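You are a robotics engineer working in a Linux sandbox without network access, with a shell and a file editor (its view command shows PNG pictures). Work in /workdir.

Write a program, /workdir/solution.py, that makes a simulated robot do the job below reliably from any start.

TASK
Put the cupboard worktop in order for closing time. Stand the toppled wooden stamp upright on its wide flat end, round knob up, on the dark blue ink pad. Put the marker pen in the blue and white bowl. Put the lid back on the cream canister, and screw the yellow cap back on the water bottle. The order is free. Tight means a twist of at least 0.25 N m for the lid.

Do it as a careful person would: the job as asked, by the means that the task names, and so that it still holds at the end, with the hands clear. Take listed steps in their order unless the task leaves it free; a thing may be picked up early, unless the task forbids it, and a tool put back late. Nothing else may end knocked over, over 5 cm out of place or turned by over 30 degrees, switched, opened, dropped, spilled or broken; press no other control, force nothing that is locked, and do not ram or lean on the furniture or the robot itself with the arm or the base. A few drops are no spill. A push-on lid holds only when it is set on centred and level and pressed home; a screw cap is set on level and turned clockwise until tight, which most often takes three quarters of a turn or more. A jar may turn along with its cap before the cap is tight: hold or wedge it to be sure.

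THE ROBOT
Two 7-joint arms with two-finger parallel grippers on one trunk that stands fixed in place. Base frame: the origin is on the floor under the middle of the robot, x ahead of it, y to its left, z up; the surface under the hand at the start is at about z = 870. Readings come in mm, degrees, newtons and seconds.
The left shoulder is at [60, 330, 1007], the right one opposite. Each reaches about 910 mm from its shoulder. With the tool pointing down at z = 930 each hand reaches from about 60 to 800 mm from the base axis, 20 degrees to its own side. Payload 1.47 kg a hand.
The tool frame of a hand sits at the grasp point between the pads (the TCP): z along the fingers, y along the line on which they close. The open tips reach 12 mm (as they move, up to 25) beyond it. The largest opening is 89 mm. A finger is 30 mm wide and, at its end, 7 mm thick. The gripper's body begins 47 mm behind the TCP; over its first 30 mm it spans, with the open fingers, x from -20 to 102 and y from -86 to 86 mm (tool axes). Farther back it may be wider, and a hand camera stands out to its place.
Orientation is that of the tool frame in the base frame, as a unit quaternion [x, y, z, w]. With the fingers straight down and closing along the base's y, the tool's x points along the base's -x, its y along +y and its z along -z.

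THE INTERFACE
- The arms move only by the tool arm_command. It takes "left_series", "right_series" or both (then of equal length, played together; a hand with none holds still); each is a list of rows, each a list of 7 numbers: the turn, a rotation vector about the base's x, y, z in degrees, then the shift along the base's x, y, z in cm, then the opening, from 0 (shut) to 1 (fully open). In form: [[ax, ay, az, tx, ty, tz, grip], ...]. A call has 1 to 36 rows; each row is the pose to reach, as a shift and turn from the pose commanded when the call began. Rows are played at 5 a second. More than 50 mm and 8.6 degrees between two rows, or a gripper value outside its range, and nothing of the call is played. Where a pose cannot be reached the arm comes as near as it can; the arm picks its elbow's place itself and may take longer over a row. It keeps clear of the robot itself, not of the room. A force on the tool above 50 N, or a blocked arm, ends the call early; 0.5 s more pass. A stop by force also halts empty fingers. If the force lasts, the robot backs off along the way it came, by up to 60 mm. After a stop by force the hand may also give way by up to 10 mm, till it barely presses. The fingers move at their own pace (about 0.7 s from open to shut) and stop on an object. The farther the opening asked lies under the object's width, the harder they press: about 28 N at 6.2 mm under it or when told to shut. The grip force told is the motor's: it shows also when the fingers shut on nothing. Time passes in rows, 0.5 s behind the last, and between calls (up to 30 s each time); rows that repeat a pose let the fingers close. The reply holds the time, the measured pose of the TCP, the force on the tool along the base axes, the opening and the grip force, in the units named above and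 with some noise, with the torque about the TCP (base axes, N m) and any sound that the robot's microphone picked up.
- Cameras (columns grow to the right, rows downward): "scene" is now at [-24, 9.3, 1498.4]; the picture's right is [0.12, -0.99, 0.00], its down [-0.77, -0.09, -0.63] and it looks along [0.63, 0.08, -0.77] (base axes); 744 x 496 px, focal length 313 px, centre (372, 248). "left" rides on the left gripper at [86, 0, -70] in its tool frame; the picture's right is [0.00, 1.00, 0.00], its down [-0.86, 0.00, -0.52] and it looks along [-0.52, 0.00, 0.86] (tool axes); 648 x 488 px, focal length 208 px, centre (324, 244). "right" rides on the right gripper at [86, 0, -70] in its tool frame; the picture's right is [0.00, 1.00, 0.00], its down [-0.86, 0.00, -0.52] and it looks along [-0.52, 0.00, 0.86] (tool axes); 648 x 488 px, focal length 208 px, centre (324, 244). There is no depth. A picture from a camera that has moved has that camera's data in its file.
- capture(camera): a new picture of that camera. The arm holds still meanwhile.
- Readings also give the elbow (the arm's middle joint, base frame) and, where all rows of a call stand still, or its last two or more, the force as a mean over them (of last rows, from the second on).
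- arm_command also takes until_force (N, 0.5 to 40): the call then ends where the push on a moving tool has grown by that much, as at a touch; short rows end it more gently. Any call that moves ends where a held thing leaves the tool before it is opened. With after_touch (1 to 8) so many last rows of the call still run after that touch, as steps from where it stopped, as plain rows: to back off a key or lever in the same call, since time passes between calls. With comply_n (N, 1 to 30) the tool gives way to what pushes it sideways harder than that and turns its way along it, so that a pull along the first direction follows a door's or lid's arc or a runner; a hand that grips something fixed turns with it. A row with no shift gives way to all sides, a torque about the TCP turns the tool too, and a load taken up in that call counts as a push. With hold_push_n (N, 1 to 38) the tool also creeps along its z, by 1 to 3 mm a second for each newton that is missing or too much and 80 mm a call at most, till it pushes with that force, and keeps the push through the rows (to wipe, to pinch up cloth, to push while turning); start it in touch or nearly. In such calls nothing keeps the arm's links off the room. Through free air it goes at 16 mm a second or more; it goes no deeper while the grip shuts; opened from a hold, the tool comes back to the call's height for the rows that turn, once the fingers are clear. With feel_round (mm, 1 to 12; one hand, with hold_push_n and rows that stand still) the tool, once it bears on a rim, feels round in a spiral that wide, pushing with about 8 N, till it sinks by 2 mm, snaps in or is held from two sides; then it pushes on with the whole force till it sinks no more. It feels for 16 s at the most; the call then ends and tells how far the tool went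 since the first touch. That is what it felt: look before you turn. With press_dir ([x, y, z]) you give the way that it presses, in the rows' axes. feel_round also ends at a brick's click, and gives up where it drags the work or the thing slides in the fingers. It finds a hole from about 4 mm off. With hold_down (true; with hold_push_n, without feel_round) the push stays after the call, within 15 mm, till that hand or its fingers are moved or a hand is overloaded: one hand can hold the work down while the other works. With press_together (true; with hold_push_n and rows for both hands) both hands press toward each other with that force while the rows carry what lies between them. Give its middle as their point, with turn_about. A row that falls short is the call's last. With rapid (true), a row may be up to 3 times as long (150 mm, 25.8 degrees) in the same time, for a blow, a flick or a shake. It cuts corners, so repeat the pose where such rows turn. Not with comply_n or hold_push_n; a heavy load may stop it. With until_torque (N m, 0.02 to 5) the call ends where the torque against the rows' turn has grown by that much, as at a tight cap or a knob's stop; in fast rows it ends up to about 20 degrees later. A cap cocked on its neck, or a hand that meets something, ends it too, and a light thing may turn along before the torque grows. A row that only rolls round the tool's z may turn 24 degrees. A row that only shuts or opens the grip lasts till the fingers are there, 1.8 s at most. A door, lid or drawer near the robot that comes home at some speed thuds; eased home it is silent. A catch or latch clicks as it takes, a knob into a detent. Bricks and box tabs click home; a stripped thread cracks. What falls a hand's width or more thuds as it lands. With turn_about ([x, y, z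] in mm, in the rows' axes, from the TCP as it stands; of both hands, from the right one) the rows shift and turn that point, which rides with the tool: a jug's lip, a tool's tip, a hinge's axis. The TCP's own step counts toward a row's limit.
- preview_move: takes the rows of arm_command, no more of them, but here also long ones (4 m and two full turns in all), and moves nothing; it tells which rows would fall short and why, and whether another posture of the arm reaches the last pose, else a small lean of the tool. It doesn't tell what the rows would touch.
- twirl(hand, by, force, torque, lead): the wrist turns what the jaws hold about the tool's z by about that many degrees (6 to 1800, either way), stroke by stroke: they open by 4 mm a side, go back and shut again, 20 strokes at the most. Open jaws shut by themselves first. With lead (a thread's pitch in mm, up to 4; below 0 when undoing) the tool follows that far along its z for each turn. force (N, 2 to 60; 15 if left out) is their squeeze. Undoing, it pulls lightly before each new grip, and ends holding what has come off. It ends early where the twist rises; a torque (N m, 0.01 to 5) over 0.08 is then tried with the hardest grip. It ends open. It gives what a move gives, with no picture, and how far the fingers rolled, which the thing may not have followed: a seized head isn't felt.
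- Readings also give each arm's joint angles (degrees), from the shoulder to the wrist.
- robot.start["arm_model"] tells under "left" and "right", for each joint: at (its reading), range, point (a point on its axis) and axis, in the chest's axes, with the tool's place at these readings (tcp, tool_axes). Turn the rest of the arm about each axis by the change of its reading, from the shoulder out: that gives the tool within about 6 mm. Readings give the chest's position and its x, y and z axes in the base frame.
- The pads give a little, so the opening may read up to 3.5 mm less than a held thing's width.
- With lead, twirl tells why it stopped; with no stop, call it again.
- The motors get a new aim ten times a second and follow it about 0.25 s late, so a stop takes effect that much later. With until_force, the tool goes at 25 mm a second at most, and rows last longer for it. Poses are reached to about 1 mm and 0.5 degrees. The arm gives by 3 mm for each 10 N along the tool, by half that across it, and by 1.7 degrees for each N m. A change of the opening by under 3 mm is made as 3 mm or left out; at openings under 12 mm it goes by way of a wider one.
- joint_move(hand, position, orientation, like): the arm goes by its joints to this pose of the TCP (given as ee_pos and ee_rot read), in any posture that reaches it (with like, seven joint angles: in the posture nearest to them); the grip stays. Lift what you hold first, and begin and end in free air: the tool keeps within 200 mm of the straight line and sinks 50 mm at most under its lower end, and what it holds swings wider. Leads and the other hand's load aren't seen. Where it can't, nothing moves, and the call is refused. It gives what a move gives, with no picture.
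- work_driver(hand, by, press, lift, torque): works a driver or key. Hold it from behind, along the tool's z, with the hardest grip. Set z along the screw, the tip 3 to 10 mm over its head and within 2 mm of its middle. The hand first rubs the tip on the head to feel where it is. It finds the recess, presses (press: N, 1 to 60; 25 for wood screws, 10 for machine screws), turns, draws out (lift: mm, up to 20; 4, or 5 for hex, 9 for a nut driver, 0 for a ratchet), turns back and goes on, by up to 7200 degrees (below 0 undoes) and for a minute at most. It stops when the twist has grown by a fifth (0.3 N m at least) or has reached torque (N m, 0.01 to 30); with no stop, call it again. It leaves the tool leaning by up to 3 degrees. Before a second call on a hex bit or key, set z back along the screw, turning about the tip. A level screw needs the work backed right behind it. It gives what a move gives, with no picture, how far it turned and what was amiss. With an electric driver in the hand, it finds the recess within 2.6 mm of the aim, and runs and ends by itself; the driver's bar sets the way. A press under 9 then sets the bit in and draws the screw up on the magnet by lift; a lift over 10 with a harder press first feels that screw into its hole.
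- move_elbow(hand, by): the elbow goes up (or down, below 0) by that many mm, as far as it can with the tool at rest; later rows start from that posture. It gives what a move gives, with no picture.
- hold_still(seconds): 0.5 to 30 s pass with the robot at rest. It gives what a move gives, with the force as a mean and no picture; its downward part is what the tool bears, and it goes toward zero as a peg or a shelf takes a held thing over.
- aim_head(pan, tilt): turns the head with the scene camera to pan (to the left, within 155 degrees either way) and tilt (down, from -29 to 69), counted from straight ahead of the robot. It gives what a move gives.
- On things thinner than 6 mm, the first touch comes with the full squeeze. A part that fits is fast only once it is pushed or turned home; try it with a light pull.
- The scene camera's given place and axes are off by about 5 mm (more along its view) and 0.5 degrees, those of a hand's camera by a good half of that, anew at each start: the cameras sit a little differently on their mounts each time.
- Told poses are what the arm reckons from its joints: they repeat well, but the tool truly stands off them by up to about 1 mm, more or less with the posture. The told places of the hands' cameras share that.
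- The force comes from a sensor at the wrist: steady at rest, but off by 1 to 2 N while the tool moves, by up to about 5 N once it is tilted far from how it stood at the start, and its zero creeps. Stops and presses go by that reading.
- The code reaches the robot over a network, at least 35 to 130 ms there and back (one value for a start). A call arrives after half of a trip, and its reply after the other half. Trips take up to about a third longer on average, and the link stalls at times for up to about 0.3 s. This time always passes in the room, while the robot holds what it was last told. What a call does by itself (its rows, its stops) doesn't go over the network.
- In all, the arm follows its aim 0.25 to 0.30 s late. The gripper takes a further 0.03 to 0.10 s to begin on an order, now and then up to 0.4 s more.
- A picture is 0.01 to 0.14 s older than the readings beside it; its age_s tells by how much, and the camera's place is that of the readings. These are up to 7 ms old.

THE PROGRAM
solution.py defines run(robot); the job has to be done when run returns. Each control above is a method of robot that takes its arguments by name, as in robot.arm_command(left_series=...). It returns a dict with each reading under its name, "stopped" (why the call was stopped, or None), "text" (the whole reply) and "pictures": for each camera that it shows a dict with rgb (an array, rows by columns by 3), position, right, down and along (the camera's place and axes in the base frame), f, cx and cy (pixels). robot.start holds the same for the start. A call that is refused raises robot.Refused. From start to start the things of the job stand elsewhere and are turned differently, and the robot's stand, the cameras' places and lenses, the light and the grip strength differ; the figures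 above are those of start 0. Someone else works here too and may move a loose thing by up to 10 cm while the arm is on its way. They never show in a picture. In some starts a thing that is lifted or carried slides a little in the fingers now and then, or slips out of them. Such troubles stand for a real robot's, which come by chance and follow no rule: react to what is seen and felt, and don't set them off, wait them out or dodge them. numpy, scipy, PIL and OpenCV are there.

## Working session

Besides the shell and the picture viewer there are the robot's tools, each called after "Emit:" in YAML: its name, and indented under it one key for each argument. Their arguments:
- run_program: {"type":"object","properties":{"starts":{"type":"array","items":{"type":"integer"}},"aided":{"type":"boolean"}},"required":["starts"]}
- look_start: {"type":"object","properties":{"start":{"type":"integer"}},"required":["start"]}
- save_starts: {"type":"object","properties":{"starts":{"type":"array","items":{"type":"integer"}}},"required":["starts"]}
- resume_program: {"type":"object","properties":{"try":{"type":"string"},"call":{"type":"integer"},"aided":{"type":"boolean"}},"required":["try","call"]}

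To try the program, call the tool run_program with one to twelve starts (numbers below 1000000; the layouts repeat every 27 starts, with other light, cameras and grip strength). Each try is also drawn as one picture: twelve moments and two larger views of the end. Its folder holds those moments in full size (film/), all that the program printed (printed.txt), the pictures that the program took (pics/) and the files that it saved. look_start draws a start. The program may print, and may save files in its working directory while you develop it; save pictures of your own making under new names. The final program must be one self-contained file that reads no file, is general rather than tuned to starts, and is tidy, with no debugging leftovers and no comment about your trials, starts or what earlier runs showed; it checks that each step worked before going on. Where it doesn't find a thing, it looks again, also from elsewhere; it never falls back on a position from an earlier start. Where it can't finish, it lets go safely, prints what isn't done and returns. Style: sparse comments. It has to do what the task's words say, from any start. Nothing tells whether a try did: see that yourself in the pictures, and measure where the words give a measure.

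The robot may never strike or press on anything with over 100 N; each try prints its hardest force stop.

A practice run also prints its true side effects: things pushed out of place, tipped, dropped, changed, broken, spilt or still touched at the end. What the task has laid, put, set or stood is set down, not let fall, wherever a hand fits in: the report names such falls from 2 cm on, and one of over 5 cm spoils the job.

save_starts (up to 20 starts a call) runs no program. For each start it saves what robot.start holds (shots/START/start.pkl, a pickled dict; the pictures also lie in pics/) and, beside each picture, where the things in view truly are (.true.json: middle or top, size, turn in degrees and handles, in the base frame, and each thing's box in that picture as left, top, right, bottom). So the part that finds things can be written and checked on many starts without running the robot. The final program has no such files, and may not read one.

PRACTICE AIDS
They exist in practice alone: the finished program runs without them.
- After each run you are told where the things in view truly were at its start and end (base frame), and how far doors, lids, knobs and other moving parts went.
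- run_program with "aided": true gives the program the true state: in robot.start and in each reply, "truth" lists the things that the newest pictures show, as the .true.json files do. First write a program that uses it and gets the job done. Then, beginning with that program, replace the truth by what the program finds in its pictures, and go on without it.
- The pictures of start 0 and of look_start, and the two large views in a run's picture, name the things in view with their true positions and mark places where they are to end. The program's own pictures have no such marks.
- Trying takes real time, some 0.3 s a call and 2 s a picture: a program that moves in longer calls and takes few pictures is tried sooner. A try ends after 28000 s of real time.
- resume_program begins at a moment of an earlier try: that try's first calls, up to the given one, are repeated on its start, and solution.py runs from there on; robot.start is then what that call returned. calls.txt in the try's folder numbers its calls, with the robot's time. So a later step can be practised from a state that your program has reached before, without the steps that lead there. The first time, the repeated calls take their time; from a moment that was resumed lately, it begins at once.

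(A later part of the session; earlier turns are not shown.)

```bash
cd /workdir; cat src/60_jobs.py; cat dev/log.py; cat dev/tl.sh; cat dev/lv.py; cat dev/rs.py; cat dev/rg.py; cat dev/pt.py
```

```text
# ---------------------------------------------------------------- the jobs

class Tidier(Worker):
    def approach(self, hand, name, make_task, choose=None):
        """Goes to the start of a route aimed at a thing, watching for changes; returns the route as seen from there."""
        for _ in range(5):
            task = make_task()
            way = choose() if choose else self.plan(hand, task)
            if way is None:
                raise Trouble(f"no free way to the {name}")
            if not self.set_out(way, task.opening):
                self.park(hand)
                continue
            views = [self.past_loads(self.look(camera)) for camera in (hand, "scene")]
            if self.refresh(views):
                continue
            planned = self.at[name]
            self.move(hand, way.lead[-1], 24)
            view = self.look(hand, TOP + RING_H if name == "bottle" and hand in self.loads else 0.0)
            if hand in self.loads:
                self.measure_load(hand, view)
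            self.locate(name, [self.past_loads(view)])
            task = make_task()
            route = task.route(way.key)
            gap, reach = extremes(self.arms[hand], self.room(hand), task, [route])
            if gap[0] > 0 and reach[0] < 647 and not differs(name, planned, self.at[name], 12):
                return route
        raise Trouble(f"the hand could not be set over the {name}")

    def close_on(self, hand, name, route, width):
        self.move(hand, route[0], 15)
        self.move(hand, backed(route[1], 30), 15)
        if self.move(hand, route[1], 4, feel=4) and np.linalg.norm(self.tool(hand).p - route[1].p) > 4:
            raise Trouble(f"the fingers met something on their way to the {name}")
        self.settle(hand, route[1])
        self.spread(hand, 0)
        if abs(self.opening(hand) - width) > max(4, width / 8):
            raise Trouble(f"the fingers missed the {name}")
        tool = self.tool(hand)
        self.loads[hand] = Load(name, tool.inverse() @ self.at[name], self.opening(hand), tool)

    def let_go(self, hand, slack):
        self.at[self.loads[hand].name] = self.held(hand)
        self.spread(hand, min(self.loads.pop(hand).width + slack, SPAN))

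    def best_pick(self, hand, name, grasping, placing):
        """A plan to take a thing in such a way that it can then be put in its place."""
        task, best = grasping(self.at), None
        for _ in range(8):
            pick = self.plan(hand, task)
            if pick is None or (best and pick.cost > best.cost - 20):
                break
            load = Load(name, task.route(pick.key)[-1].inverse() @ self.at[name], task.width)
            place = plan(hand, self.arms[hand], self.room(hand, [name]), placing(self.at, load), pick.final, load.width)
            if place:
                best = cheapest([best, pick._replace(cost=pick.cost + place.cost)])
            task = without(task, pick.key)
        return best

    def take(self, name, graspings, placing, hands=HANDS):
        picks = [(self.best_pick(hand, name, grasping, placing), grasping) for hand in hands for grasping in graspings]
        pick, grasping = min(picks, key=lambda item: item[0].cost if item[0] else np.inf)
        if pick is None:
            raise Trouble(f"neither hand can bring the {name} to its place")
        hand, ready = pick.hand, [pick]
        route = self.approach(hand, name, lambda: grasping(self.at),
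                              lambda: ready.pop() if ready else self.best_pick(hand, name, grasping, placing))
        self.close_on(hand, name, route, grasping(self.at).width)
        del self.at[name]
        self.move(hand, self.tool(hand).shifted(EZ * 35), 10)
        self.measure_load(hand, self.look(hand))
        return hand

    def bring(self, hand, placing, target):
        return self.approach(hand, target, lambda: placing(self.at, self.loads[hand]))

    def bottle_shifts(self, hand):
        """Shifts that leave room to turn the cap with this hand, the least first."""
        bottle, room = self.at["bottle"], Room(self.at)
        turns = np.array([pointing_down(yaw) for yaw in ROUND])
        for draw, swerve in [(0, 0), *product((35, 70, 110, 160, 210, 260, 310), (0, -15, 15, -35, 35, -70, 70))]:
            shift = draw * heading(bearing(self.arms[hand].points[0] - bottle.p) + swerve)
            path = np.linspace(bottle.p, bottle.p + shift, 12)
            lifts = [lift for lift in (4, 22, 66) if room.gap(path + EZ * (lift + 40), 43, ["bottle"]).min() > 0
                     and room.gap(path[:, None] + lathe([(BOTTLE_R, lift)], 12), 2, ["bottle"]).min() > 0]
            landing = room.gap(path[-1] + lathe([(BOTTLE_R, 5), (0, 5)], 12), 8, ["bottle"]).min()
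            sweep = hand_gap(room, Task([], None, 46, 46, ("bottle",)), np.tile(path[-1] + EZ * 230, (24, 1)), turns)
            if sweep.min() > 0 and not draw:
                yield shift
            elif sweep.min() > 0 and lifts and landing > 0 and WORKTOP[0] + 70 < path[-1, 0] and abs(path[-1, 1]) < 330:
                yield shift + EZ * lifts[0]

    def choose_capping(self):
        """Which hand caps, from where the other holds the bottle, how it shifts it, and whether it goes first."""
        options, cap = [], Load("cap", Pose(EZ * 27, DOWN), 2 * CAP_R)
        trials = [(np.linalg.norm(s[:2]) / 3 + s[2] / 2 + 20 * s.any(), hand, s)
                  for hand in HANDS for s in self.bottle_shifts(hand)]
        for effort, hand, shift in sorted(trials, key=lambda trial: trial[0]):
            if options and min(option[0] for option in options) < 60 + effort:
                break
            for way in np.arange(0, 141, 20) * SIDE[hand]:
                hold = self.plan(OTHER[hand], holding_bottle(self.at, way, shift))
                if hold is None:
                    continue
                arm, room = self.arms[hand], self.room(hand, other=hold.final)
                room.things["bottle"] = self.at["bottle"].shifted(shift * [1, 1, 0])
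                top = plan(hand, arm, room, capping(room.things, cap))
                first = top and plan(hand, arm, room, taking_cap(self.at), self.joints(hand))
                pick = first or (top and self.plan(hand, taking_cap(self.at)))
                if pick:
                    cost = hold.cost + top.cost + pick.cost + effort + (0 if first else 45)
                    options.append((cost, hand, way, shift, bool(first)))
        if not options:
            raise Trouble("the hands cannot get at the bottle together")
        return min(options, key=lambda option: option[0])[1:]

    def shift_bottle(self, hand, shift):
        if np.linalg.norm(shift[:2]) > 5:
            start = self.tool(hand)
            up, across, down = (start.shifted(step) for step in hop(shift))
            self.move(hand, up, 6)
            self.move(hand, across, 8)
            self.move(hand, down.shifted(-EZ * 3), 3, feel=3)
            self.note("bottle", self.at["bottle"].shifted(shift * [1, 1, 0]))

    def hold_bottle(self, hand, way, shift):
        route = self.approach(hand, "bottle", lambda: holding_bottle(self.at, way, shift))
        self.close_on(hand, "bottle", route, BOTTLE_WAIST)
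        self.bottle_lift = shift[2]
        self.shift_bottle(hand, shift)

    def release_bottle(self, hand):
        self.shift_bottle(hand, at_height(self.loads[hand].source.p - self.tool(hand).p, self.bottle_lift))
        self.let_go(hand, SPAN)
        self.at["bottle"] = self.at["bottle"].upright(TOP)
        self.move(hand, backed(self.tool(hand), 85), 15)

    def lower(self, hand, over, under):
        """Lowers the load till it touches, and returns the height of its foot over the worktop."""
        self.move(hand, over, 10)
        self.settle(hand, over)
        if not self.move(hand, under, 2, feel=4):
            raise Trouble(f"nothing was felt under the {self.loads[hand].name}")
        return self.height(hand)

    def height(self, hand):
        return self.held(hand).p[2] - TOP

    def confirm(self, hand, name):
        """Makes sure that a thing has not moved while the hand came down to it."""
        expected = self.at[name]
        self.locate(name, [self.past_loads(self.look(hand))], 0.26)
        if differs(name, expected, self.at[name], 10):
            raise Trouble(f"the {name} has moved")

    def twirl(self, hand, **arguments):
        stopped = self.call("twirl", hand=hand, **arguments)["stopped"]
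        self.aims[hand] = self.tool(hand)
        return stopped

    def cap_is_home(self, holder):
        """Whether the holding hand's camera shows the cap level and right down on the neck."""
        poses = {"bottle": self.at["bottle"], "cap": self.at["bottle"].shifted(EZ * CAP_SEAT)}
        poses, quality = fit(poses, [self.look(holder)], (6, 6, 4, 5, 5, 0))
        rise = poses["cap"].p[2] - poses["bottle"](EZ * RING_H)[2] + RING_H - CAP_SEAT
        print("cap", round(rise, 1), round(poses["cap"].lean, 1), quality)
        return quality["cap"] > 0.3 and rise < 1.5 and poses["cap"].lean < 5

    def screw_cap(self, hand, holder):
        if self.lower(hand, *self.bring(hand, capping, "bottle")[1:]) > BOTTLE_H - 3.5:
            self.stand(hand, 10, hold_push_n=8, feel_round=4)
            self.stand(hand, 5, hold_push_n=2)
        if not CAP_SEAT - 2 < self.height(hand) < BOTTLE_H - 3.5:
            raise Trouble("the cap does not go over the neck")
        load = self.loads.pop(hand)
        for _ in range(2):
            stopped = self.twirl(hand, by=720, force=15, torque=0.35, lead=3)
            if stopped:
                break
        grip = self.tool(hand)
        self.spread(hand, 46)
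        self.move(hand, grip.shifted(EZ * 35), 10)
        if stopped and "torque asked for" in stopped and self.cap_is_home(holder):
            self.at["cap"] = self.at["bottle"].shifted(EZ * CAP_SEAT)
            self.placed.add("cap")
            return
        self.move(hand, grip, 4, feel=4)
        self.twirl(hand, by=-900, force=25, lead=-3)
        self.spread(hand, 0)
        if self.opening(hand) > load.width - 4:
            self.loads[hand] = load
        raise Trouble("the cap did not screw down tight")

    def cap_bottle(self):
        hand, way, shift, hold_first = self.choose_capping()
        holder = OTHER[hand]
        if hold_first:
            self.hold_bottle(holder, way, shift)
        self.take("cap", [taking_cap], capping, [hand])
        if not hold_first:
            self.park(hand)
            self.hold_bottle(holder, way, shift)
        self.screw_cap(hand, holder)
        self.park(hand)
        self.release_bottle(holder)

    def press_lid(self, hand):
        """Presses on the knob with shut fingers, and returns the lid's height under the push."""
        reach = LID_H + tip_depth(0)
        touch = Pose(self.at["lid"].p + EZ * reach, pointing_down(bearing(-self.tool(hand).R[:, 0])))
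        self.spread(hand, 0)
        self.move(hand, touch.shifted(EZ * 14), 10)
        if not self.move(hand, touch.shifted(-EZ * 8), 2, feel=4):
            raise Trouble("the lid's knob was not felt")
        self.stand(hand, 12, hold_push_n=22)
        height = self.tool(hand).p[2] - reach - TOP
        self.move(hand, touch.shifted(EZ * 40), 8)
        return height

    def lid_canister(self):
        hand = self.take("lid", [taking_lid], lidding)
        self.sounds = ""
        if self.lower(hand, *self.bring(hand, lidding, "canister")[1:]) > LID_SEAT + 8:
            self.stand(hand, 10, hold_push_n=10, feel_round=6)
            self.stand(hand, 5, hold_push_n=2)
        if self.height(hand) > LID_SEAT + 8:
            raise Trouble("the lid does not go over the rim")
        self.let_go(hand, 20)
        self.at["lid"] = self.at["lid"].upright(TOP + LID_SEAT)
        self.move(hand, self.tool(hand).shifted(EZ * 55), 12)
        self.locate("lid", [self.look(hand)])
        if apart(self.at["lid"].p, self.at["canister"].p) > 8:
            raise Trouble("the lid is not on the canister")
        height = self.press_lid(hand)
        print("lid", round(height, 1), self.sounds.split())
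        if self.sounds.rfind("snap") <= self.sounds.rfind("pop") and height > LID_SEAT + 1.5:
            raise Trouble("the lid did not snap home")
        self.placed.add("lid")

    def put_pen_away(self):
        hand = self.take("pen", [taking_pen], dropping_off_pen)
        over, release, away = self.bring(hand, dropping_off_pen, "bowl")
        self.move(hand, over, 15)
        if self.move(hand, release, 3, feel=3) and self.tool(hand).p[2] > release.p[2] + 12:
            raise Trouble("the pen met something over the bowl")
        self.confirm(hand, "bowl")
        self.let_go(hand, 17)
        self.move(hand, away, 10)
        view = self.look(hand)
        hollow = lattice(np.arange(-64, 65, 2), np.arange(-64, 65, 2), [BOWL_H - 8])
        hollow = view.pixels(self.at["bowl"](hollow[np.hypot(*hollow.T[:2]) < 64]))
        black = 4 * np.sum(sample(view.layers["dark"] * view.free, hollow) > 0.8)
        print("pen", black)
        if black < 80:
            del self.at["pen"]
            raise Trouble("the pen is not in the bowl")
        self.placed.add("pen")

    def stand_stamp(self):
        hand = self.take("stamp", [taking_knob, taking_foot], standing_stamp)
        over, release, _ = self.bring(hand, standing_stamp, "pad")
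        self.move(hand, over, 15)
        height = self.lower(hand, release.shifted(EZ * 18), release.shifted(-EZ * 12))
        self.confirm(hand, "pad")
        if height > PAD_H + 8:
            raise Trouble("the stamp met something over the pad")
        self.let_go(hand, 17)
        self.at["stamp"] = self.at["stamp"].upright(TOP + PAD_H)
        self.move(hand, backed(self.tool(hand), 60), 8)
        self.locate("stamp", [self.look(hand)])
        foot = self.at["pad"].inverse() @ self.at["stamp"]
        print("stamp", height, foot.p, foot.lean)
        if foot.lean > 12 or np.hypot(*foot.p[:2]) > 18:
            raise Trouble("the stamp does not stand on the pad")
        self.placed.add("stamp")

    def put_back(self, hand):
        load = self.loads[hand]
        route = self.go(hand, putting_back(load))
        if route is None:
            raise Trouble(f"there is no place to set the {load.name} down")
        self.move(hand, route[1], 10)
        self.move(hand, route[1].shifted(-EZ * 30), 2, feel=4)
        self.let_go(hand, 17)
        self.move(hand, backed(self.tool(hand), 60), 10)

    def withdraw(self, hand):
        """Takes the hand out from among the things; what it holds is lifted."""
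        tool = self.aims[hand] = self.tool(hand)
        if hand in self.loads and self.loads[hand].name == "bottle":
            self.release_bottle(hand)
        elif hand in self.loads:
            self.move(hand, tool.shifted(EZ * np.clip(HIGH - 60 - tool.p[2], 0, 40)), 8)
        elif tool.p[2] < HIGH - 60:
            self.spread(hand, min(self.opening(hand) + 16, SPAN))
            self.move(hand, backed(tool, 85 if abs(tool.R[2, 2]) < 0.3 else 45), 10, feel=15)

    def recover(self):
        """Frees both hands, sets down what is still held and takes stock anew."""
        for hand in sorted(HANDS, key=lambda h: abs(self.tool(h).R[2, 2]), reverse=True):
            self.withdraw(hand)
            self.park(hand)
        for hand in list(self.loads):
            self.refresh([self.past_loads(view) for view in self.overview()])
            self.put_back(hand)
        self.take_stock()

    def attempt(self, step):
        try:
            step()
        except Trouble as trouble:
            print(f"Trouble: {trouble}.")
            return False
        return True

    def tidy(self):
        jobs = {"cap": self.cap_bottle, "lid": self.lid_canister, "pen": self.put_pen_away, "stamp": self.stand_stamp}
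        well = self.attempt(self.get_ready)
        for name in [name for repeats in (2, 2, 1) for name in jobs for _ in range(repeats)]:
            if not well and not any(self.attempt(self.recover) for _ in range(3)):
                return
            well = True
            if name not in self.placed and name in self.at and HOMES[name] in self.at:
                well = self.attempt(jobs[name]) and self.attempt(lambda: self.refresh(self.overview()))
        if not well:
            self.attempt(self.recover)


def run(robot):
    tidier = Tidier(robot)
    tidier.tidy()
    for name, home in HOMES.items():
        if name not in tidier.placed:
            print(f"Not done: the {name} is not on or in the {home}.")


# ---- development logging (not part of the final program)
import pickle as _pk, traceback as _tb, time as _tm
_real_run = run
_LOG = []
def _ev(kind, **kw): _LOG.append(dict(kind=kind, **kw))
def _plain(x):
    if isinstance(x, Pose): return ("pose", x.p.copy(), x.R.copy())
    if isinstance(x, Load): return ("load", x.name, _plain(x.grasp), x.width)
    if isinstance(x, dict): return {k: _plain(v) for k, v in x.items()}
    if isinstance(x, np.ndarray): return x.copy()
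    return x
def _wrap(cls, name):
    inner = getattr(cls, name)
    def outer(self, *a, **k):
        _ev("in", fn=name, args=[x for x in a if isinstance(x, (str, int, float))])
        try:
            return inner(self, *a, **k)
        except Trouble as t:
            _ev("trouble", fn=name, text=str(t)); raise
        finally:
            _ev("out", fn=name, args=[x for x in a if isinstance(x, (str, int, float))], at=_plain(self.at), loads=_plain(self.loads), mounts=_plain(self.mounts))
    setattr(cls, name, outer)
for _n in ("survey", "refresh", "locate", "measure_load", "get_ready", "close_on", "park", "approach", "take", "cap_bottle", "lid_canister", "put_pen_away", "stand_stamp", "recover", "choose_capping", "put_back", "take_stock", "screw_cap", "confirm"):
    if hasattr(Tidier, _n): _wrap(Tidier, _n)
_call = Worker.call
def _logged(self, control, **a):
    r = _call(self, control, **a)
    rec = {k: v for k, v in r.items() if k != "pictures"}
    pics = {c: {**p, "rgb": cv2.imencode(".png", p["rgb"])[1]} for c, p in (r.get("pictures") or {}).items()}
    _ev("call", control=control, args={k: (v[-1], len(v)) if k.endswith("series") else v for k, v in a.items()}, reply=rec, pics=pics,
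        state={k: v for k, v in self.state.items() if k.startswith(("left", "right"))}, cpu=_tm.process_time(),
        at=_plain(self.at), loads=_plain(self.loads), mounts=_plain(self.mounts))
    return r
Worker.call = _logged
def run(robot):
    _ev("start", state={k: v for k, v in robot.start.items()})
    try:
        _real_run(robot)
    except Exception:
        print(_tb.format_exc()[-1500:])
    finally:
        _pk.dump(_LOG, open("log.pkl", "wb"))
#!/bin/bash
# compact timeline: tl.sh RUN [from to]
python3 /workdir/dev/lv.py runs/$1 t $2 $3 | grep -v "> park\|capture" | sed 's/stopped in row [0-9]* ([a-z]* hand): //; s/the force on the tool changed by as much as was asked.*; the[^{]*/TOUCH /; s/arm_com //; s/until_force/uf/; s/, / /g' | cut -c1-${W:-150}
"""lv.py RUN [t|e|p idx...]  timeline / errors / pictures"""
from vt import *
def load(run):
    if not run.startswith('runs'): run=glob.glob(f'/workdir/runs/{int(run):03d}_*')[0]
    return pickle.load(open(run+'/log.pkl','rb'))
def P(x): return Pose(x[1],x[2])
def captures(L):
    out=[]; n=0
    for i,e in enumerate(L):
        if e['kind']=='call':
            n+=1
            if e['pics']:
                nxt=next((x for x in L[i+1:] if x['kind']=='call' and not x['pics']),None) or [x for x in L if 'at' in x][-1]
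                out.append((n,e,nxt))
    return out
def worker(L):
    class Rb: start=L[0]['state']
    return Tidier(Rb)
def getview(L,e,mounts=None,w=None):
    w=w or worker(L); w.state.update(e['state']); cam,pic=next(iter(e['pics'].items())); pic={**pic,'rgb':cv2.imdecode(pic['rgb'],1)}
    if mounts is not None: w.mounts=mounts
    v=w.view(cam,pic); v.rgb=pic['rgb']; return v,w
def truth(tr):
    out={}
    for t in tr or []:
        n=t['name']
        if n=='lid': n='cap' if t['size'][0]<50 else 'lid'
        else: n={v:k for k,v in NM.items()}.get(n,n)
        out[n]=t
    return out
MID={'cap':6.6,'bottle':106.5,'canister':67.5,'lid':22,'pad':6.5,'bowl':34,'pen':0,'stamp':39,'spray':135,'roll':26}
def timeline(L,lo=0,hi=9999):
    n=0; T={}; cpu=0
    for e in L:
        if e['kind']=='call':
            n+=1; r=e['reply']; a=e['args']; T.update(truth(r.get('truth'))); dc=e['cpu']-cpu; cpu=e['cpu']; s=e['state']
            if not lo<=n<=hi: continue
            h=a.get('hand') or ('left' if 'left_series' in a else 'right' if 'right_series' in a else None)
            o=f"{n:3d} t{r.get('time',0):6.1f} "+(f'[cpu {dc:.0f}] ' if dc>1.5 else '')+e['control'][:7]+' '+a.get('camera','')
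            if h:
                s=e['state']; o+=f"{h[0]} {s[h+'_ee_pos']} F{s[h+'_force']} op{s[h+'_opening']} "+' '.join(f'{k}={v}' for k,v in a.items() if k in('until_force','hold_push_n','feel_round','until_torque','by'))
            extra={k:v for k,v in r.items() if k not in('truth','text','time','taken') and not k.startswith(('left','right','chest','head','stopped'))}
            print(o,(r.get('stopped') or '')[:90],extra or '')
        elif lo<=n<=hi:
            if e['kind']=='trouble': print('      TROUBLE',e['fn'],e['text'])
            elif e['kind']=='in' and e['fn'] not in('locate','measure_load','refresh','survey'): print('   >',e['fn'],*e['args'])
            elif e['kind']=='out':
                def err(name,pose):
                    c=pose(EZ*MID[name]); return f"{name} {c}"+(f" err {c-np.array(T[name]['centre'])}" if name in T else '')
                if e['fn']=='locate' and e['args'][0] in e['at']: print('      located',err(e['args'][0],P(e['at'][e['args'][0]])))
                if e['fn']=='measure_load' and e['args'][0] in e['loads']:
                    h=e['args'][0]; l=e['loads'][h]; g=P(l[2]); tool=Pose(np.array(s[h+'_ee_pos']),Rotation.from_quat(s[h+'_ee_rot']).as_matrix())
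                    print('      load',g.p,Rotation.from_matrix(g.R).as_rotvec(degrees=True),err(l[1],tool@g),'lean %.1f'%(tool@g).lean,T.get(l[1],{}).get('tilt',''))
                if e['fn']=='get_ready':
                    for k,v in e['at'].items(): print('      ',err(k,P(v)))
                    print('      ',{k:np.round(v,2).tolist() for k,v in e['mounts'].items()})
def pictures(L,ix,scale=0.7,cols=3,plain=False):
    ims=[];tags=[]
    for n,e,nxt in captures(L):
        if n in ix or not ix:
            v,w=getview(L,e,nxt['mounts']); poses={k:P(x) for k,x in nxt['at'].items()}
            for h,l in nxt['loads'].items():
                if l[1]!='bottle': poses[l[1]]=w.tool(h)@P(l[2])
            ims.append(v.rgb if plain else overlay(v,poses)); tags.append(f'{n} {v.camera}')
    mont(ims,min(cols,len(ims)),'/tmp/m.png',scale,tags)
if __name__=='__main__':
    L=load(sys.argv[1]); mode=sys.argv[2]; ix=[int(a) for a in sys.argv[3:]]
    if mode=='t': timeline(L,*ix)
    else: pictures(L,ix,1.0 if 0<len(ix)<=4 else 0.7,2 if 0<len(ix)<=4 else 3,mode=='r')
import sys; sys.path.insert(0,'/workdir/dev')
from lv import *
def restore(L,n=None):
    calls=[e for e in L if e['kind']=='call']; e=calls[-1 if n is None else n-1]
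    w=worker(L); w.state.update(e['state']); w.calibrated=set(HANDS); w.mounts=e['mounts']
    w.at={k:P(v) for k,v in e['at'].items()}; w.loads={h:Load(l[1],P(l[2]),l[3],None) for h,l in e['loads'].items()}
    w.aims={h:w.tool(h) for h in HANDS}; w.wall=max(740,w.at['bowl'].p[0]+75)
    return w,e
if __name__=='__main__':
  for run in ('runs/015_start0','runs/015_start8'):
    L=load(run); w,e=restore(L); h=list(w.loads)[0]
    task=parking(h)._replace(load=carried(*w.loads[h][:2])); way=w.plan(h,task); q=w.joints(h)
    print(q,way.posture,way.cost,way.lead[0].p,way.lead[1].p)
    path=q+np.linspace(0,1,16)[:,None]*(way.posture-q); tcp,R=w.arms[h].chain(path)[:2]
    print(np.linalg.norm(tcp-np.linspace(tcp[0],tcp[-1],16),axis=1).max(),tcp[:,2].min(),np.degrees(np.arccos(-R[:,2,2])))
    n,e,nxt=captures(L)[-1]; w,e=restore(L,n); v,w=getview(L,e,None,w); v=w.past_loads(v)
    p,qq=fit({'bowl':w.at['bowl']},[v],(30,30,0,0,0,0)); print(p['bowl'].p,qq,score('bowl',p['bowl'],[v]),[support([c],p['bowl'].p[None],np.eye(3)[None],[v]) for c in KINDS['bowl'].cues])
  L=load('runs/015_start2'); V=[]
  for n,e,nxt in captures(L)[:5]:
    w,_=restore(L,20); V.append(getview(L,e,None,w)[0])
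  w,_=restore(L,20)
  for k,p in w.at.items(): print(k,np.round(score(k,p,V),2),support(KINDS[k].cues,p.p[None],p.R[None],V).T*100)
"""regression: redo logged locate / measure_load calls with the current code.  rg.py names runs..."""
from rs import *
names=sys.argv[1].split(',')
for run in sys.argv[2:]:
    L=load(run); T={}; n=0; last=None
    for i,e in enumerate(L):
        if e['kind']=='call':
            n+=1; T.update(truth(e['reply'].get('truth')))
            if e['pics']: last=(n,e)
        elif e['kind']=='in' and e['fn'] in('locate','measure_load') and last:
            prev=next(x for x in L[i::-1] if 'at' in x); w,_=restore(L,last[0])
            w.at={k:P(v) for k,v in prev['at'].items()}; w.loads={h:Load(l[1],P(l[2]),l[3],None) for h,l in prev['loads'].items()}
            name=e['args'][0] if e['fn']=='locate' else w.loads[e['args'][0]].name
            if names!=['all'] and name not in names: continue
            cam,pic=next(iter(last[1]['pics'].items())); pic={**pic,'rgb':cv2.imdecode(pic['rgb'],1)}
            v=w.view(cam,pic,TOP+RING_H if 'bottle' in [l.name for l in w.loads.values()] and cam in w.loads else 0.)
            try:
                if e['fn']=='locate':
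                    v=w.past_loads(v); w.locate(name,[v]); p=w.at[name]; ok='ok'
                else: h=e['args'][0]; w.measure_load(h,v); p=w.held(h); ok='held'
            except Trouble: ok='FAIL'; p=w.at[name] if e['fn']=='locate' else w.held(e['args'][0])
            q=fit({name:p},[v],(1,1,0,0,0,0),reaches=(1.5,))[1][name]; sc=score(name,p,[v])
            print(run[5:],last[0],name,ok,p(EZ*MID[name])-np.array(T[name]['centre']) if name in T else '','lean %.0f/%s'%(p.lean,T.get(name,{}).get('tilt','')),'q %.2f sc %.2f'%(q,sc[0]),'' if sc[1] else 'unseen')
from vt import *
import os
def world(s):
    f=f'/tmp/w{s}.pkl'
    st=pickle.load(open(f'/workdir/shots/{s}/start.pkl','rb')); T=things(s); at={}
    names=[n for n in KINDS if n in NM]
    if os.path.exists(f): miss=pickle.load(open(f,'rb'))
    else:
        V=[mkview(c,p,st) for c,p in st['pictures'].items()]
        miss={n:tuple(search(n,V,(190,880,-520,460),TOP,Room({}))[0]) for n in names if NM[n] not in T}; pickle.dump(miss,open(f,'wb'))
    for n in names:
        if n in miss: at[n]=Pose(*miss[n]); continue
        t=T[NM[n]]; R=spin(EZ*t['yaw']); c=np.array(t['centre'])
        if n=='stamp':
            u=np.array(t['handles'][0])-c; R=spin(EZ*(bearing(u)+90))@spin(EX*90); at[n]=Pose(c-R[:,2]*39+EZ*(2 if c[2]>890 else 0),R)
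        else: at[n]=Pose(at_height(c,879 if n=='pen' else TOP),R)
    class Rb: start=st
    w=Tidier(Rb); w.at=at; w.wall=max(740,at['bowl'].p[0]+75,at['spray'].p[0]+40,at['lid'].p[0]+56)
    for h in HANDS: w.state[h+'_joint angles']=w.plan(h,parking(h)).final
    return w
def fmt(p): return '-' if p is None else f"{p.hand[0]} {p.cost:.0f} {p.key}".replace(', ',',')
if __name__=='__main__':
  what=sys.argv[1]
  for s in [int(a) for a in sys.argv[2:]] or range(27):
    w=world(s); t0=time.time(); out=[]
    if what=='cap':
        try: out=[str(w.choose_capping())]
        except Trouble as t: out=[str(t)]
    else:
        if what!='lid': w.at['lid']=w.at['canister'].shifted(EZ*LID_SEAT)
        w.at['cap']=w.at['bottle'].shifted(EZ*CAP_SEAT)
        if what=='stamp': del w.at['pen']
        gs,pl={'lid':([taking_lid],lidding),'pen':([taking_pen],dropping_off_pen),'stamp':([taking_knob,taking_foot],standing_stamp)}[what]
        out=[g.__name__[7:]+' '+' / '.join(fmt(w.best_pick(h,what,g,pl)) for h in HANDS) for g in gs]
    print(s,' | '.join(out),'%.0fs'%(time.time()-t0),flush=True)
```

```bash
cd /workdir; cat runs/020_start14/printed.txt | tail -30; dev/tl.sh 020_start14 | tail -70
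```

```text
Trouble: the bottle is not where it was.
Trouble: the right arm has no free way back.
Trouble: the right hand fell short of its goal.
Trouble: the right hand fell short of its goal.
Not done: the cap is not on or in the bottle.
Not done: the lid is not on or in the canister.
Not done: the pen is not on or in the bowl.
Not done: the stamp is not on or in the pad.
   > get_ready
  1 t   3.6 [cpu 3] aim_hea   
   > take_stock
  2 t   8.7 joint_m l [420.3 420.2 1269.4] F[0.1 -0.4 -0.4] op88.8   
  3 t   9.5 l [420.2 419.9 1269.5] F[0.4 -0.1 -0.1] op88.8   
  4 t  14.3 joint_m r [419.3 -420.6 1270.1] F[0.5 0.4 0.1] op88.8   
  5 t  15.2 r [419.5 -420.1 1269.7] F[0.4 0.3 0.0] op88.8   
  9 t  21.3 [cpu 4] l [415.0 139.7 1269.8] F[-0.1 -0.2 -0.2] op88.8   
 10 t  22.6 l [424.0 135.4 1224.9] F[0.2 0.0 -0.1] op88.8   
 12 t  23.9 l [414.7 140.6 1270.0] F[-0.2 -0.2 -0.5] op88.8   
 13 t  26.4 l [419.7 420.5 1269.9] F[0.5 -0.3 -0.4] op88.8   
 14 t  29.0 r [414.6 -139.0 1269.9] F[0.2 0.3 0.0] op88.8   
 15 t  30.2 r [424.2 -135.5 1224.6] F[0.0 0.0 0.1] op88.8   
 17 t  31.5 r [414.4 -139.8 1269.9] F[0.3 0.1 0.1] op88.8   
 18 t  33.9 r [419.9 -420.8 1270.0] F[0.4 0.3 -0.2] op88.8   
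       canister [ 299.5 -109.7  937.5] err [ 0.5 -1.7  0.5]
       bowl [700.4  16.2 904. ] err [ 3.4 -0.8  0. ]
       lid [ 570.2 -157.8  892. ] err [ 0.2 -0.8  0. ]
       pad [362.4 187.6 876.5] err [ 0.4 -0.4  0.5]
       roll [484. 271. 896.] err [-10.  -9.   0.]
       spray [ 670.5  203.5 1005. ] err [ 0.5 -9.5  0. ]
       cap [350.1  43.  876.6] err [ 0.1 -0.   0.6]
       bottle [442.4  32.1 976.5] err [-0.6  1.1  0.5]
       stamp [369.1 264.9 886. ] err [ 0.1 -0.1  0. ]
       pen [539.6  13.9 879. ] err [ 1.6 -1.1  0. ]
       {'scene': [-0.75 -0.39 -0.89 0.25 0.19 0.57] 'left': [-0.13 -1.79 0.01 0.03 -0.07 -0.13] 'right': [-1.59 -0.22 5.35 0.04 -0.06 0.12]}
   > cap_bottle
   > choose_capping
   > approach right bottle
 19 t  51.3 [cpu 13] joint_m r [490.8 -33.5 1214.4] F[1.2 1.3 0.2] op88.8   
 20 t  52.1 r [490.9 -33.7 1214.4] F[1.1 1.2 0.3] op88.8   
 23 t  55.1 r [507.7 -22.9 982.0] F[0.9 1.1 0.0] op88.8   
      TROUBLE locate the bottle is not where it was
      located bottle [442.4  32.1 976.5] err [-0.6  1.1  0.5]
      TROUBLE approach the bottle is not where it was
      TROUBLE cap_bottle the bottle is not where it was
   > recover
 25 t  56.2 r [507.7 -23.0 982.3] F[1.0 1.2 0.1] op88.8   
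 26 t  60.0 r [565.2 -72.4 981.0] F[0.8 1.2 0.5] op88.8 uf=15  
 27 t  60.8 r [565.1 -72.5 981.4] F[0.9 1.3 0.3] op88.8 uf=15  
 28 t  62.7 r [571.0 -79.0 982.4] F[0.7 1.2 0.0] op88.8 uf=15  
      TROUBLE park the right arm has no free way back
      TROUBLE recover the right arm has no free way back
   > recover
 29 t  64.0 r [571.0 -79.0 982.5] F[0.8 1.2 0.1] op88.8   
 30 t  64.8 r [572.0 -79.9 982.6] F[0.9 1.3 0.1] op88.8 uf=15  
 31 t  65.6 r [572.2 -80.8 982.5] F[0.7 1.3 0.0] op88.8 uf=15  
 32 t  66.4 r [572.5 -82.2 982.5] F[0.7 1.3 0.2] op88.8 uf=15  
      TROUBLE recover the right hand fell short of its goal
   > recover
 33 t  67.4 r [572.5 -82.2 982.5] F[0.7 1.3 0.1] op88.8   
 34 t  68.2 r [573.1 -83.3 982.4] F[1.2 1.3 0.0] op88.8 uf=15  
 35 t  69.0 r [573.1 -84.2 982.3] F[1.0 1.3 0.2] op88.8 uf=15  
 36 t  69.8 r [573.9 -84.2 982.4] F[0.9 1.4 0.2] op88.8 uf=15  
      TROUBLE recover the right hand fell short of its goal
```

```bash
cd /workdir; W=170 dev/tl.sh 020_start1 295 345
```

```text
295 t 611.7 l [416.5 134.5 1269.9] F[-0.1 0.1 0.3] op88.4   
296 t 614.0 l [420.3 420.7 1270.3] F[-0.1 0.1 0.0] op88.4   
297 t 618.3 r [419.7 -151.1 1270.4] F[-0.5 0.6 0.0] op88.8   
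298 t 620.4 r [419.8 -149.9 1225.6] F[-0.8 -0.1 0.5] op88.8   
300 t 621.9 r [420.6 -149.0 1270.2] F[-0.5 0.4 0.4] op88.8   
301 t 625.2 r [420.0 -420.3 1270.2] F[-0.7 0.4 -0.1] op88.8   
   > cap_bottle
   > choose_capping
   > approach right bottle
302 t 636.6 [cpu 7] joint_m r [613.2 41.3 1215.2] F[-1.6 -0.5 0.0] op88.8   
303 t 637.5 r [613.1 41.2 1215.6] F[-1.5 -0.6 0.1] op88.8   
306 t 640.7 r [612.8 40.7 982.4] F[-1.7 -0.2 0.4] op88.8   
      located bottle [595.9 139.  976.5] err [-3.1 16.   0.5]
308 t 643.2 r [612.6 41.8 1193.3] F[-1.8 -0.5 -0.3] op88.8   
309 t 644.3 r [610.9 55.3 1193.2] F[-1.1 -0.6 0.4] op88.8   
312 t 646.0 r [613.7 40.0 1193.4] F[-2.1 -0.6 0.4] op88.8   
315 t 649.0 r [613.6 39.9 982.1] F[-1.6 -0.8 0.1] op88.8   
      located bottle [595.3 141.4 976.5] err [-3.7 18.4  0.5]
317 t 651.6 r [613.0 40.8 1192.7] F[-1.9 -0.5 0.2] op88.8   
318 t 652.7 r [610.5 58.4 1192.5] F[-1.8 -0.3 0.4] op88.8   
321 t 654.4 r [613.6 40.1 1193.9] F[-1.8 -0.9 -0.2] op88.8   
324 t 657.4 r [613.6 40.5 982.5] F[-1.4 -0.7 0.8] op88.8   
      located bottle [595.8 138.4 976.5] err [-3.2 15.4  0.5]
      TROUBLE approach the hand could not be set over the bottle
      TROUBLE cap_bottle the hand could not be set over the bottle
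   > recover
326 t 658.7 r [613.6 40.5 982.8] F[-1.4 -0.6 0.5] op88.8   
327 t 663.0 r [628.9 -43.5 982.6] F[-1.2 -0.5 0.2] op88.8 uf=15  
328 t 664.8 r [652.5 -172.8 982.2] F[-1.4 -0.7 -0.1] op88.8   {'heard': 'pop thud thud'}
329 t 667.0 r [651.8 -172.0 1214.6] F[-1.3 -0.4 0.4] op88.8   
330 t 671.2 joint_m r [419.5 -419.0 1270.2] F[-0.6 0.4 -0.2] op88.8   
331 t 672.1 r [420.6 -419.3 1270.5] F[-0.6 0.4 -0.3] op88.8   
   > take_stock
335 t 675.1 l [418.2 133.5 1269.5] F[0.1 -0.2 0.3] op88.4   
336 t 676.4 l [435.6 124.2 1224.1] F[-0.2 0.2 -0.1] op88.4   
338 t 677.9 l [418.4 134.4 1269.4] F[0.0 0.2 0.3] op88.4   
339 t 680.4 l [420.3 419.5 1269.3] F[0.0 0.1 0.1] op88.4   
340 t 683.2 r [415.1 -139.0 1270.4] F[-0.4 0.5 0.1] op88.8   
341 t 684.5 r [423.9 -135.2 1225.1] F[-0.7 0.6 0.4] op88.8   
343 t 686.0 r [414.6 -139.0 1269.8] F[-0.3 0.5 -0.1] op88.8   
344 t 688.5 r [420.0 -420.1 1270.3] F[-1.1 0.5 -0.7] op88.8   
345 t 694.6 [cpu 4] l [463.0 176.1 1268.3] F[0.1 0.3 0.0] op88.4   
```

```bash
cd /workdir; python3 dev/lv.py runs/020_start14 p 21 22 24; cp /tmp/m.png /tmp/m1.png; cat runs/020_start11/printed.txt; dev/tl.sh 020_start11 | grep -n "TROUBLE locate\|TROUBLE close\|TROUBLE take\|TROUBLE approach" | head -30
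```

```text
Trouble: the cap slipped out of the fingers.
Trouble: the bottle is not where it was.
lid 120.2 ['snap']
Trouble: the pen slipped out of the fingers.
pen 416
Trouble: neither hand can bring the stamp to its place.
Trouble: neither hand can bring the stamp to its place.
Trouble: the bottle is not where it was.
Trouble: the cap slipped out of the fingers.
Trouble: the bottle is not where it was.
Trouble: neither hand can bring the stamp to its place.
Trouble: neither hand can bring the stamp to its place.
Trouble: the bottle is not where it was.
Trouble: neither hand can bring the stamp to its place.
Not done: the cap is not on or in the bottle.
Not done: the stamp is not on or in the pad.
50:      TROUBLE take the cap slipped out of the fingers
100:      TROUBLE locate the bottle is not where it was
102:      TROUBLE approach the bottle is not where it was
176:      TROUBLE take the pen slipped out of the fingers
220:      TROUBLE take neither hand can bring the stamp to its place
234:      TROUBLE take neither hand can bring the stamp to its place
275:      TROUBLE locate the bottle is not where it was
277:      TROUBLE approach the bottle is not where it was
337:      TROUBLE locate the bottle is not where it was
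339:      TROUBLE approach the bottle is not where it was
371:      TROUBLE take neither hand can bring the stamp to its place
385:      TROUBLE take neither hand can bring the stamp to its place
426:      TROUBLE locate the bottle is not where it was
428:      TROUBLE approach the bottle is not where it was
460:      TROUBLE take neither hand can bring the stamp to its place
```

View /tmp/m1.png

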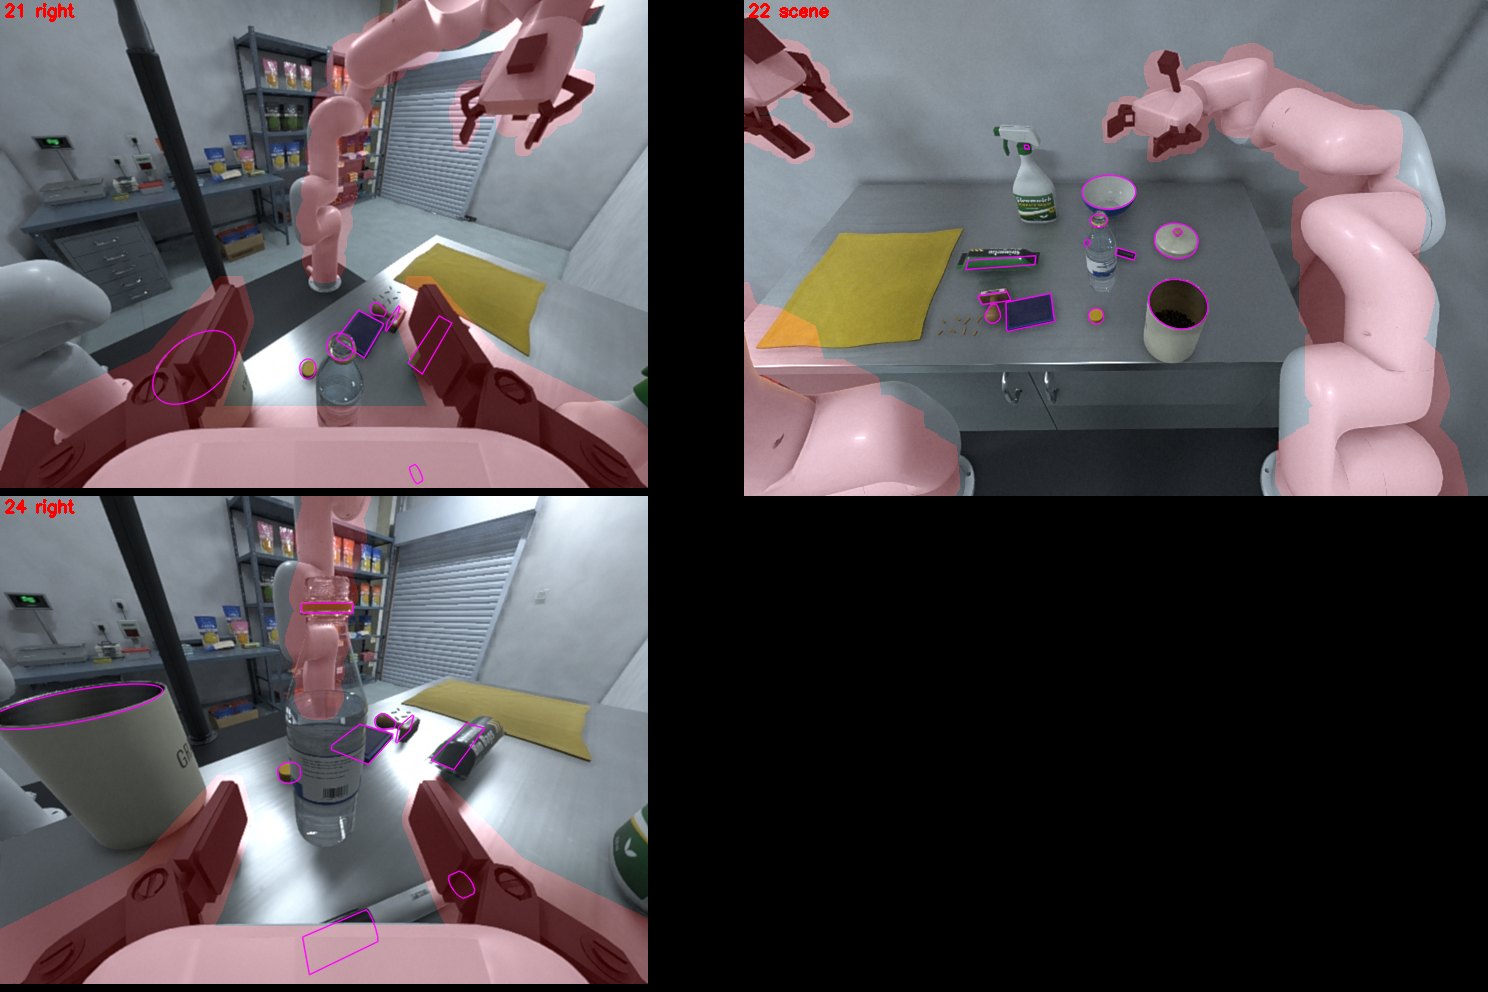

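```bash
cd /workdir; ls runs/020_start11; dev/tl.sh 020_start11 | sed -n 28,104p
```

```text
calls.txt
film
film.png
log.pkl
pics
printed.txt
solution.py
   > choose_capping
   > approach right bottle
 19 t  50.5 [cpu 14] joint_m r [552.2 -99.4 1214.5] F[0.2 -0.7 -0.7] op88.7   
 20 t  51.2 r [552.2 -99.6 1214.7] F[0.3 -0.8 -0.7] op88.7   
 23 t  54.3 r [552.2 -99.3 987.8] F[0.0 -0.6 -0.3] op88.7   
      located bottle [510.  -25.  976.5] err [-1.   2.   0.5]
   > close_on right bottle 60.0
 25 t  55.4 r [552.0 -98.5 988.1] F[0.2 -0.7 -0.4] op88.7   
 26 t  57.0 r [525.2 -51.4 987.8] F[0.2 -0.5 -0.9] op88.7   
 27 t  59.3 r [509.7 -24.7 988.0] F[-0.1 -0.6 -0.5] op88.7 uf=4  
 28 t  60.7 r [509.8 -25.0 988.0] F[0.0 -0.6 -0.3] op60.3   
   > take cap
   > approach left cap
 29 t  66.8 l [317.4 22.3 1270.4] F[0.3 -0.1 -0.2] op53.9   
 32 t  70.5 l [349.8 -15.5 961.8] F[0.1 -0.3 -0.1] op53.9   
      located cap [349.6 -16.4 876.6] err [-0.4  0.6  0.6]
   > close_on left cap 31.2
 34 t  71.5 l [349.5 -16.8 961.7] F[0.1 -0.2 -0.2] op53.9   
 35 t  72.9 l [349.8 -15.9 926.7] F[0.1 0.1 0.0] op53.9   
 36 t  75.3 l [349.2 -16.3 896.5] F[0.0 -0.1 -0.1] op53.9 uf=4  
 37 t  76.5 l [349.3 -16.4 896.6] F[-0.1 -0.1 -0.3] op31.6   
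 38 t  77.7 l [349.0 -16.0 931.5] F[-0.2 0.0 -0.2] op0.0  the held thing left the tool; the commanded pose is now the  
      TROUBLE take the cap slipped out of the fingers
      TROUBLE cap_bottle the cap slipped out of the fingers
   > recover
 39 t  78.9 l [349.0 -15.9 931.3] F[0.1 0.1 -0.1] op15.9   
 40 t  81.5 l [349.0 -15.8 976.8] F[-0.3 -0.1 -0.4] op15.9 uf=15  
 41 t  83.9 l [316.9 21.9 1270.0] F[0.1 0.0 -0.3] op15.9   
 42 t  88.9 l [420.0 420.2 1270.0] F[0.0 -0.7 -0.3] op88.7   
 43 t  90.2 r [509.9 -25.0 988.0] F[-0.3 -0.6 -0.4] op88.7   
 44 t  92.2 r [552.2 -98.8 987.9] F[-0.1 -0.8 -0.8] op88.7   
 45 t  94.3 r [551.1 -98.7 1215.0] F[-0.1 -0.4 -0.6] op88.7   
 46 t  98.4 joint_m r [419.9 -420.1 1269.9] F[0.1 -0.2 -0.2] op88.7   
 47 t  99.2 r [420.2 -419.8 1269.8] F[0.3 0.0 -0.2] op88.7   
   > take_stock
 51 t 102.3 l [414.9 138.6 1270.2] F[0.0 0.0 -0.2] op88.7   
 52 t 103.5 l [423.9 135.0 1224.4] F[0.1 0.1 -0.3] op88.7   
 54 t 104.8 l [414.3 139.7 1269.9] F[0.1 0.2 -0.2] op88.7   
 55 t 107.2 l [419.8 420.4 1269.7] F[0.2 -0.7 0.0] op88.7   
 56 t 109.8 r [415.3 -139.4 1269.1] F[-0.6 0.1 -0.4] op88.7   
 57 t 110.9 r [424.0 -135.4 1224.8] F[0.2 0.0 0.0] op88.7   
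 59 t 112.2 r [415.1 -141.4 1270.1] F[-0.2 0.1 -0.1] op88.7   
 60 t 114.6 r [419.9 -420.4 1270.0] F[0.1 -0.1 -0.1] op88.7   
   > cap_bottle
   > choose_capping
   > approach right bottle
 61 t 126.2 [cpu 7] joint_m r [552.2 -99.4 1215.5] F[0.0 0.0 -0.7] op88.7   
 62 t 127.0 r [552.1 -99.6 1215.3] F[-0.1 -0.2 -0.5] op88.7   
 65 t 130.0 r [552.4 -99.3 988.1] F[-0.3 -0.4 -0.9] op88.7   
      located bottle [509.2 -24.4 976.5] err [-1.8  2.6  0.5]
   > close_on right bottle 60.0
 67 t 131.1 r [551.2 -97.9 988.2] F[-0.3 -0.6 -0.8] op88.7   
 68 t 132.7 r [524.3 -50.3 988.1] F[0.2 -0.5 -0.5] op88.7   
 69 t 135.0 r [509.2 -24.2 988.0] F[-0.2 -0.7 -0.6] op88.7 uf=4  
 70 t 136.9 r [509.4 -24.5 988.3] F[-0.2 -0.9 -0.5] op60.3   
   > take cap
   > approach left cap
 71 t 142.8 l [316.9 21.7 1269.9] F[-0.2 0.1 0.0] op53.9   
 74 t 146.4 l [349.0 -16.3 962.2] F[-0.5 -0.1 -0.2] op53.9   
      located cap [349.7 -16.6 876.6] err [-0.3  0.4  0.6]
   > close_on left cap 31.2
 76 t 147.5 l [350.1 -16.2 962.4] F[-0.2 -0.1 -0.2] op53.9   
 77 t 148.9 l [349.5 -16.6 927.1] F[0.2 0.1 -0.1] op53.9   
 78 t 151.3 l [349.7 -16.5 896.7] F[-0.2 0.2 -0.1] op53.9 uf=4  
 79 t 152.6 l [349.8 -16.6 897.0] F[-0.3 0.1 -0.1] op31.6   
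 80 t 154.2 l [349.5 -16.5 931.9] F[0.0 0.0 -0.5] op31.6   
      load [-1.4  0.9 29.8] [ 142.6 -109.8    0. ] cap [348.2 -15.4 908.7] err [-1.8  1.6 -3.3] lean 0.0 0
   > screw_cap left right
   > approach left bottle
 82 t 157.0 l [348.8 -16.1 1154.5] F[0.0 0.2 -0.4] op31.6   
 83 t 158.9 l [498.5 -3.9 1154.8] F[0.0 -0.1 -0.4] op31.6   
      load [-1.6  0.1 29.8] [-142.6  109.8   -0. ] cap [ 497.6   -2.6 1131.6] err [-1.4  1.4 -2.4] lean 0.1 0
      TROUBLE locate the bottle is not where it was
      located bottle [509.2 -24.4 976.5] err [-1.8  2.6  0.5]
      TROUBLE approach the bottle is not where it was
      TROUBLE screw_cap the bottle is not where it was
      TROUBLE cap_bottle the bottle is not where it was
```

```bash
cd /workdir; W=170 dev/tl.sh 020_start1 228 262; echo; cat runs/020_start13/printed.txt
```

```text
      located bowl [760.4 -56.6 904. ] err [-0.6 -0.6  0. ]
229 t 495.7 r [767.9 -44.8 940.3] F[-1.2 0.8 -0.4] op33.7   
230 t 497.8 r [756.1 -64.9 994.4] F[-1.0 0.8 -0.8] op33.7   
232 t 500.7 r [597.9 -125.6 1269.8] F[-0.7 0.7 -0.4] op33.7   
233 t 505.6 r [420.2 -420.3 1269.8] F[-0.7 0.0 -0.3] op88.8   
   > stand_stamp
   > take stamp
   > approach right stamp
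237 t 514.7 [cpu 4] joint_m r [357.7 191.8 1215.1] F[-0.5 0.6 0.1] op88.8   
238 t 515.8 r [358.0 191.7 1215.4] F[-0.7 0.7 0.1] op77.0   
241 t 519.4 r [402.4 268.8 962.3] F[-0.5 0.6 0.0] op77.0   
      located stamp [425.8 271.1 886. ] err [-1.2  0.1  0. ]
   > close_on right stamp 62
243 t 520.7 r [401.4 268.8 962.5] F[-0.5 0.9 -0.3] op77.0   
244 t 522.2 r [421.9 270.4 930.6] F[-0.4 1.2 -0.1] op77.0   
245 t 524.7 r [438.2 272.3 905.7] F[-0.5 1.3 -0.2] op77.0 uf=4  
246 t 526.2 r [438.0 272.4 905.8] F[-0.4 1.0 1.7] op62.2   
247 t 527.8 r [437.9 271.9 940.7] F[-0.6 1.1 -0.8] op62.2   
      load [-0.9  5.4 27.2] [-97.5 102.6 -49.1] stamp [415.  271.3 924.3] err [-12.    1.3   4.3] lean 81.1 89
   > approach right pad
249 t 533.1 r [383.1 180.2 941.6] F[-1.3 0.9 -1.1] op62.2   
      load [ 0.2  5.2 26.1] [-98.7 102.  -49.8] stamp [398.5 192.7 963. ] err [ 0.5 -4.3 13. ] lean 0.3 9
      located pad [398.7 192.2 876.5] err [0.7 0.2 0.5]
253 t 534.8 r [382.6 179.9 940.9] F[-0.9 0.5 -0.8] op62.2   
254 t 536.3 r [383.3 179.8 918.5] F[-0.8 1.0 -1.0] op62.2   
255 t 537.7 r [383.2 180.2 917.1] F[-0.9 0.9 0.2] op62.2 uf=4 TOUCH 
   > confirm right pad
      located pad [397.8 192.8 876.5] err [-0.2  0.8  0.5]
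      TROUBLE stand_stamp the stamp met something over the pad
   > recover
257 t 540.0 r [382.7 179.5 956.9] F[-1.2 1.3 -0.6] op62.2   
      TROUBLE park the right arm has no free way back
      TROUBLE recover the right arm has no free way back
   > recover
258 t 542.4 r [383.1 179.5 996.5] F[-1.2 0.4 -1.2] op62.2   
      TROUBLE park the right arm has no free way back
      TROUBLE recover the right arm has no free way back
   > recover
259 t 544.9 r [383.7 179.5 1036.7] F[-1.1 0.7 -0.9] op62.2   
260 t 546.8 r [383.0 179.4 1107.6] F[-1.2 1.0 -1.4] op62.2   
261 t 548.5 r [382.5 179.8 1216.0] F[-1.0 0.7 -0.9] op62.2   
262 t 552.6 joint_m r [460.5 -369.7 1239.9] F[-1.4 0.8 -0.9] op62.2   

cap 3.1 2.1 {'bottle': np.float64(0.7213114754098361), 'cap': np.float64(0.9508196721311475)}
Trouble: the cap did not screw down tight.
cap 2.9 2.3 {'bottle': np.float64(0.6885245901639344), 'cap': np.float64(0.8852459016393442)}
Trouble: the cap did not screw down tight.
lid 121.0 ['snap']
pen 248
Trouble: the stamp met something over the pad.
Trouble: the stamp slipped out of the fingers.
Trouble: the stamp is not where it was.
Trouble: the hand could not be set over the bottle.
Trouble: the hand could not be set over the bottle.
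Trouble: the stamp is not where it was.
Trouble: the stamp is not where it was.
Trouble: the hand could not be set over the bottle.
Trouble: the stamp is not where it was.
Not done: the cap is not on or in the bottle.
Not done: the stamp is not on or in the pad.
```

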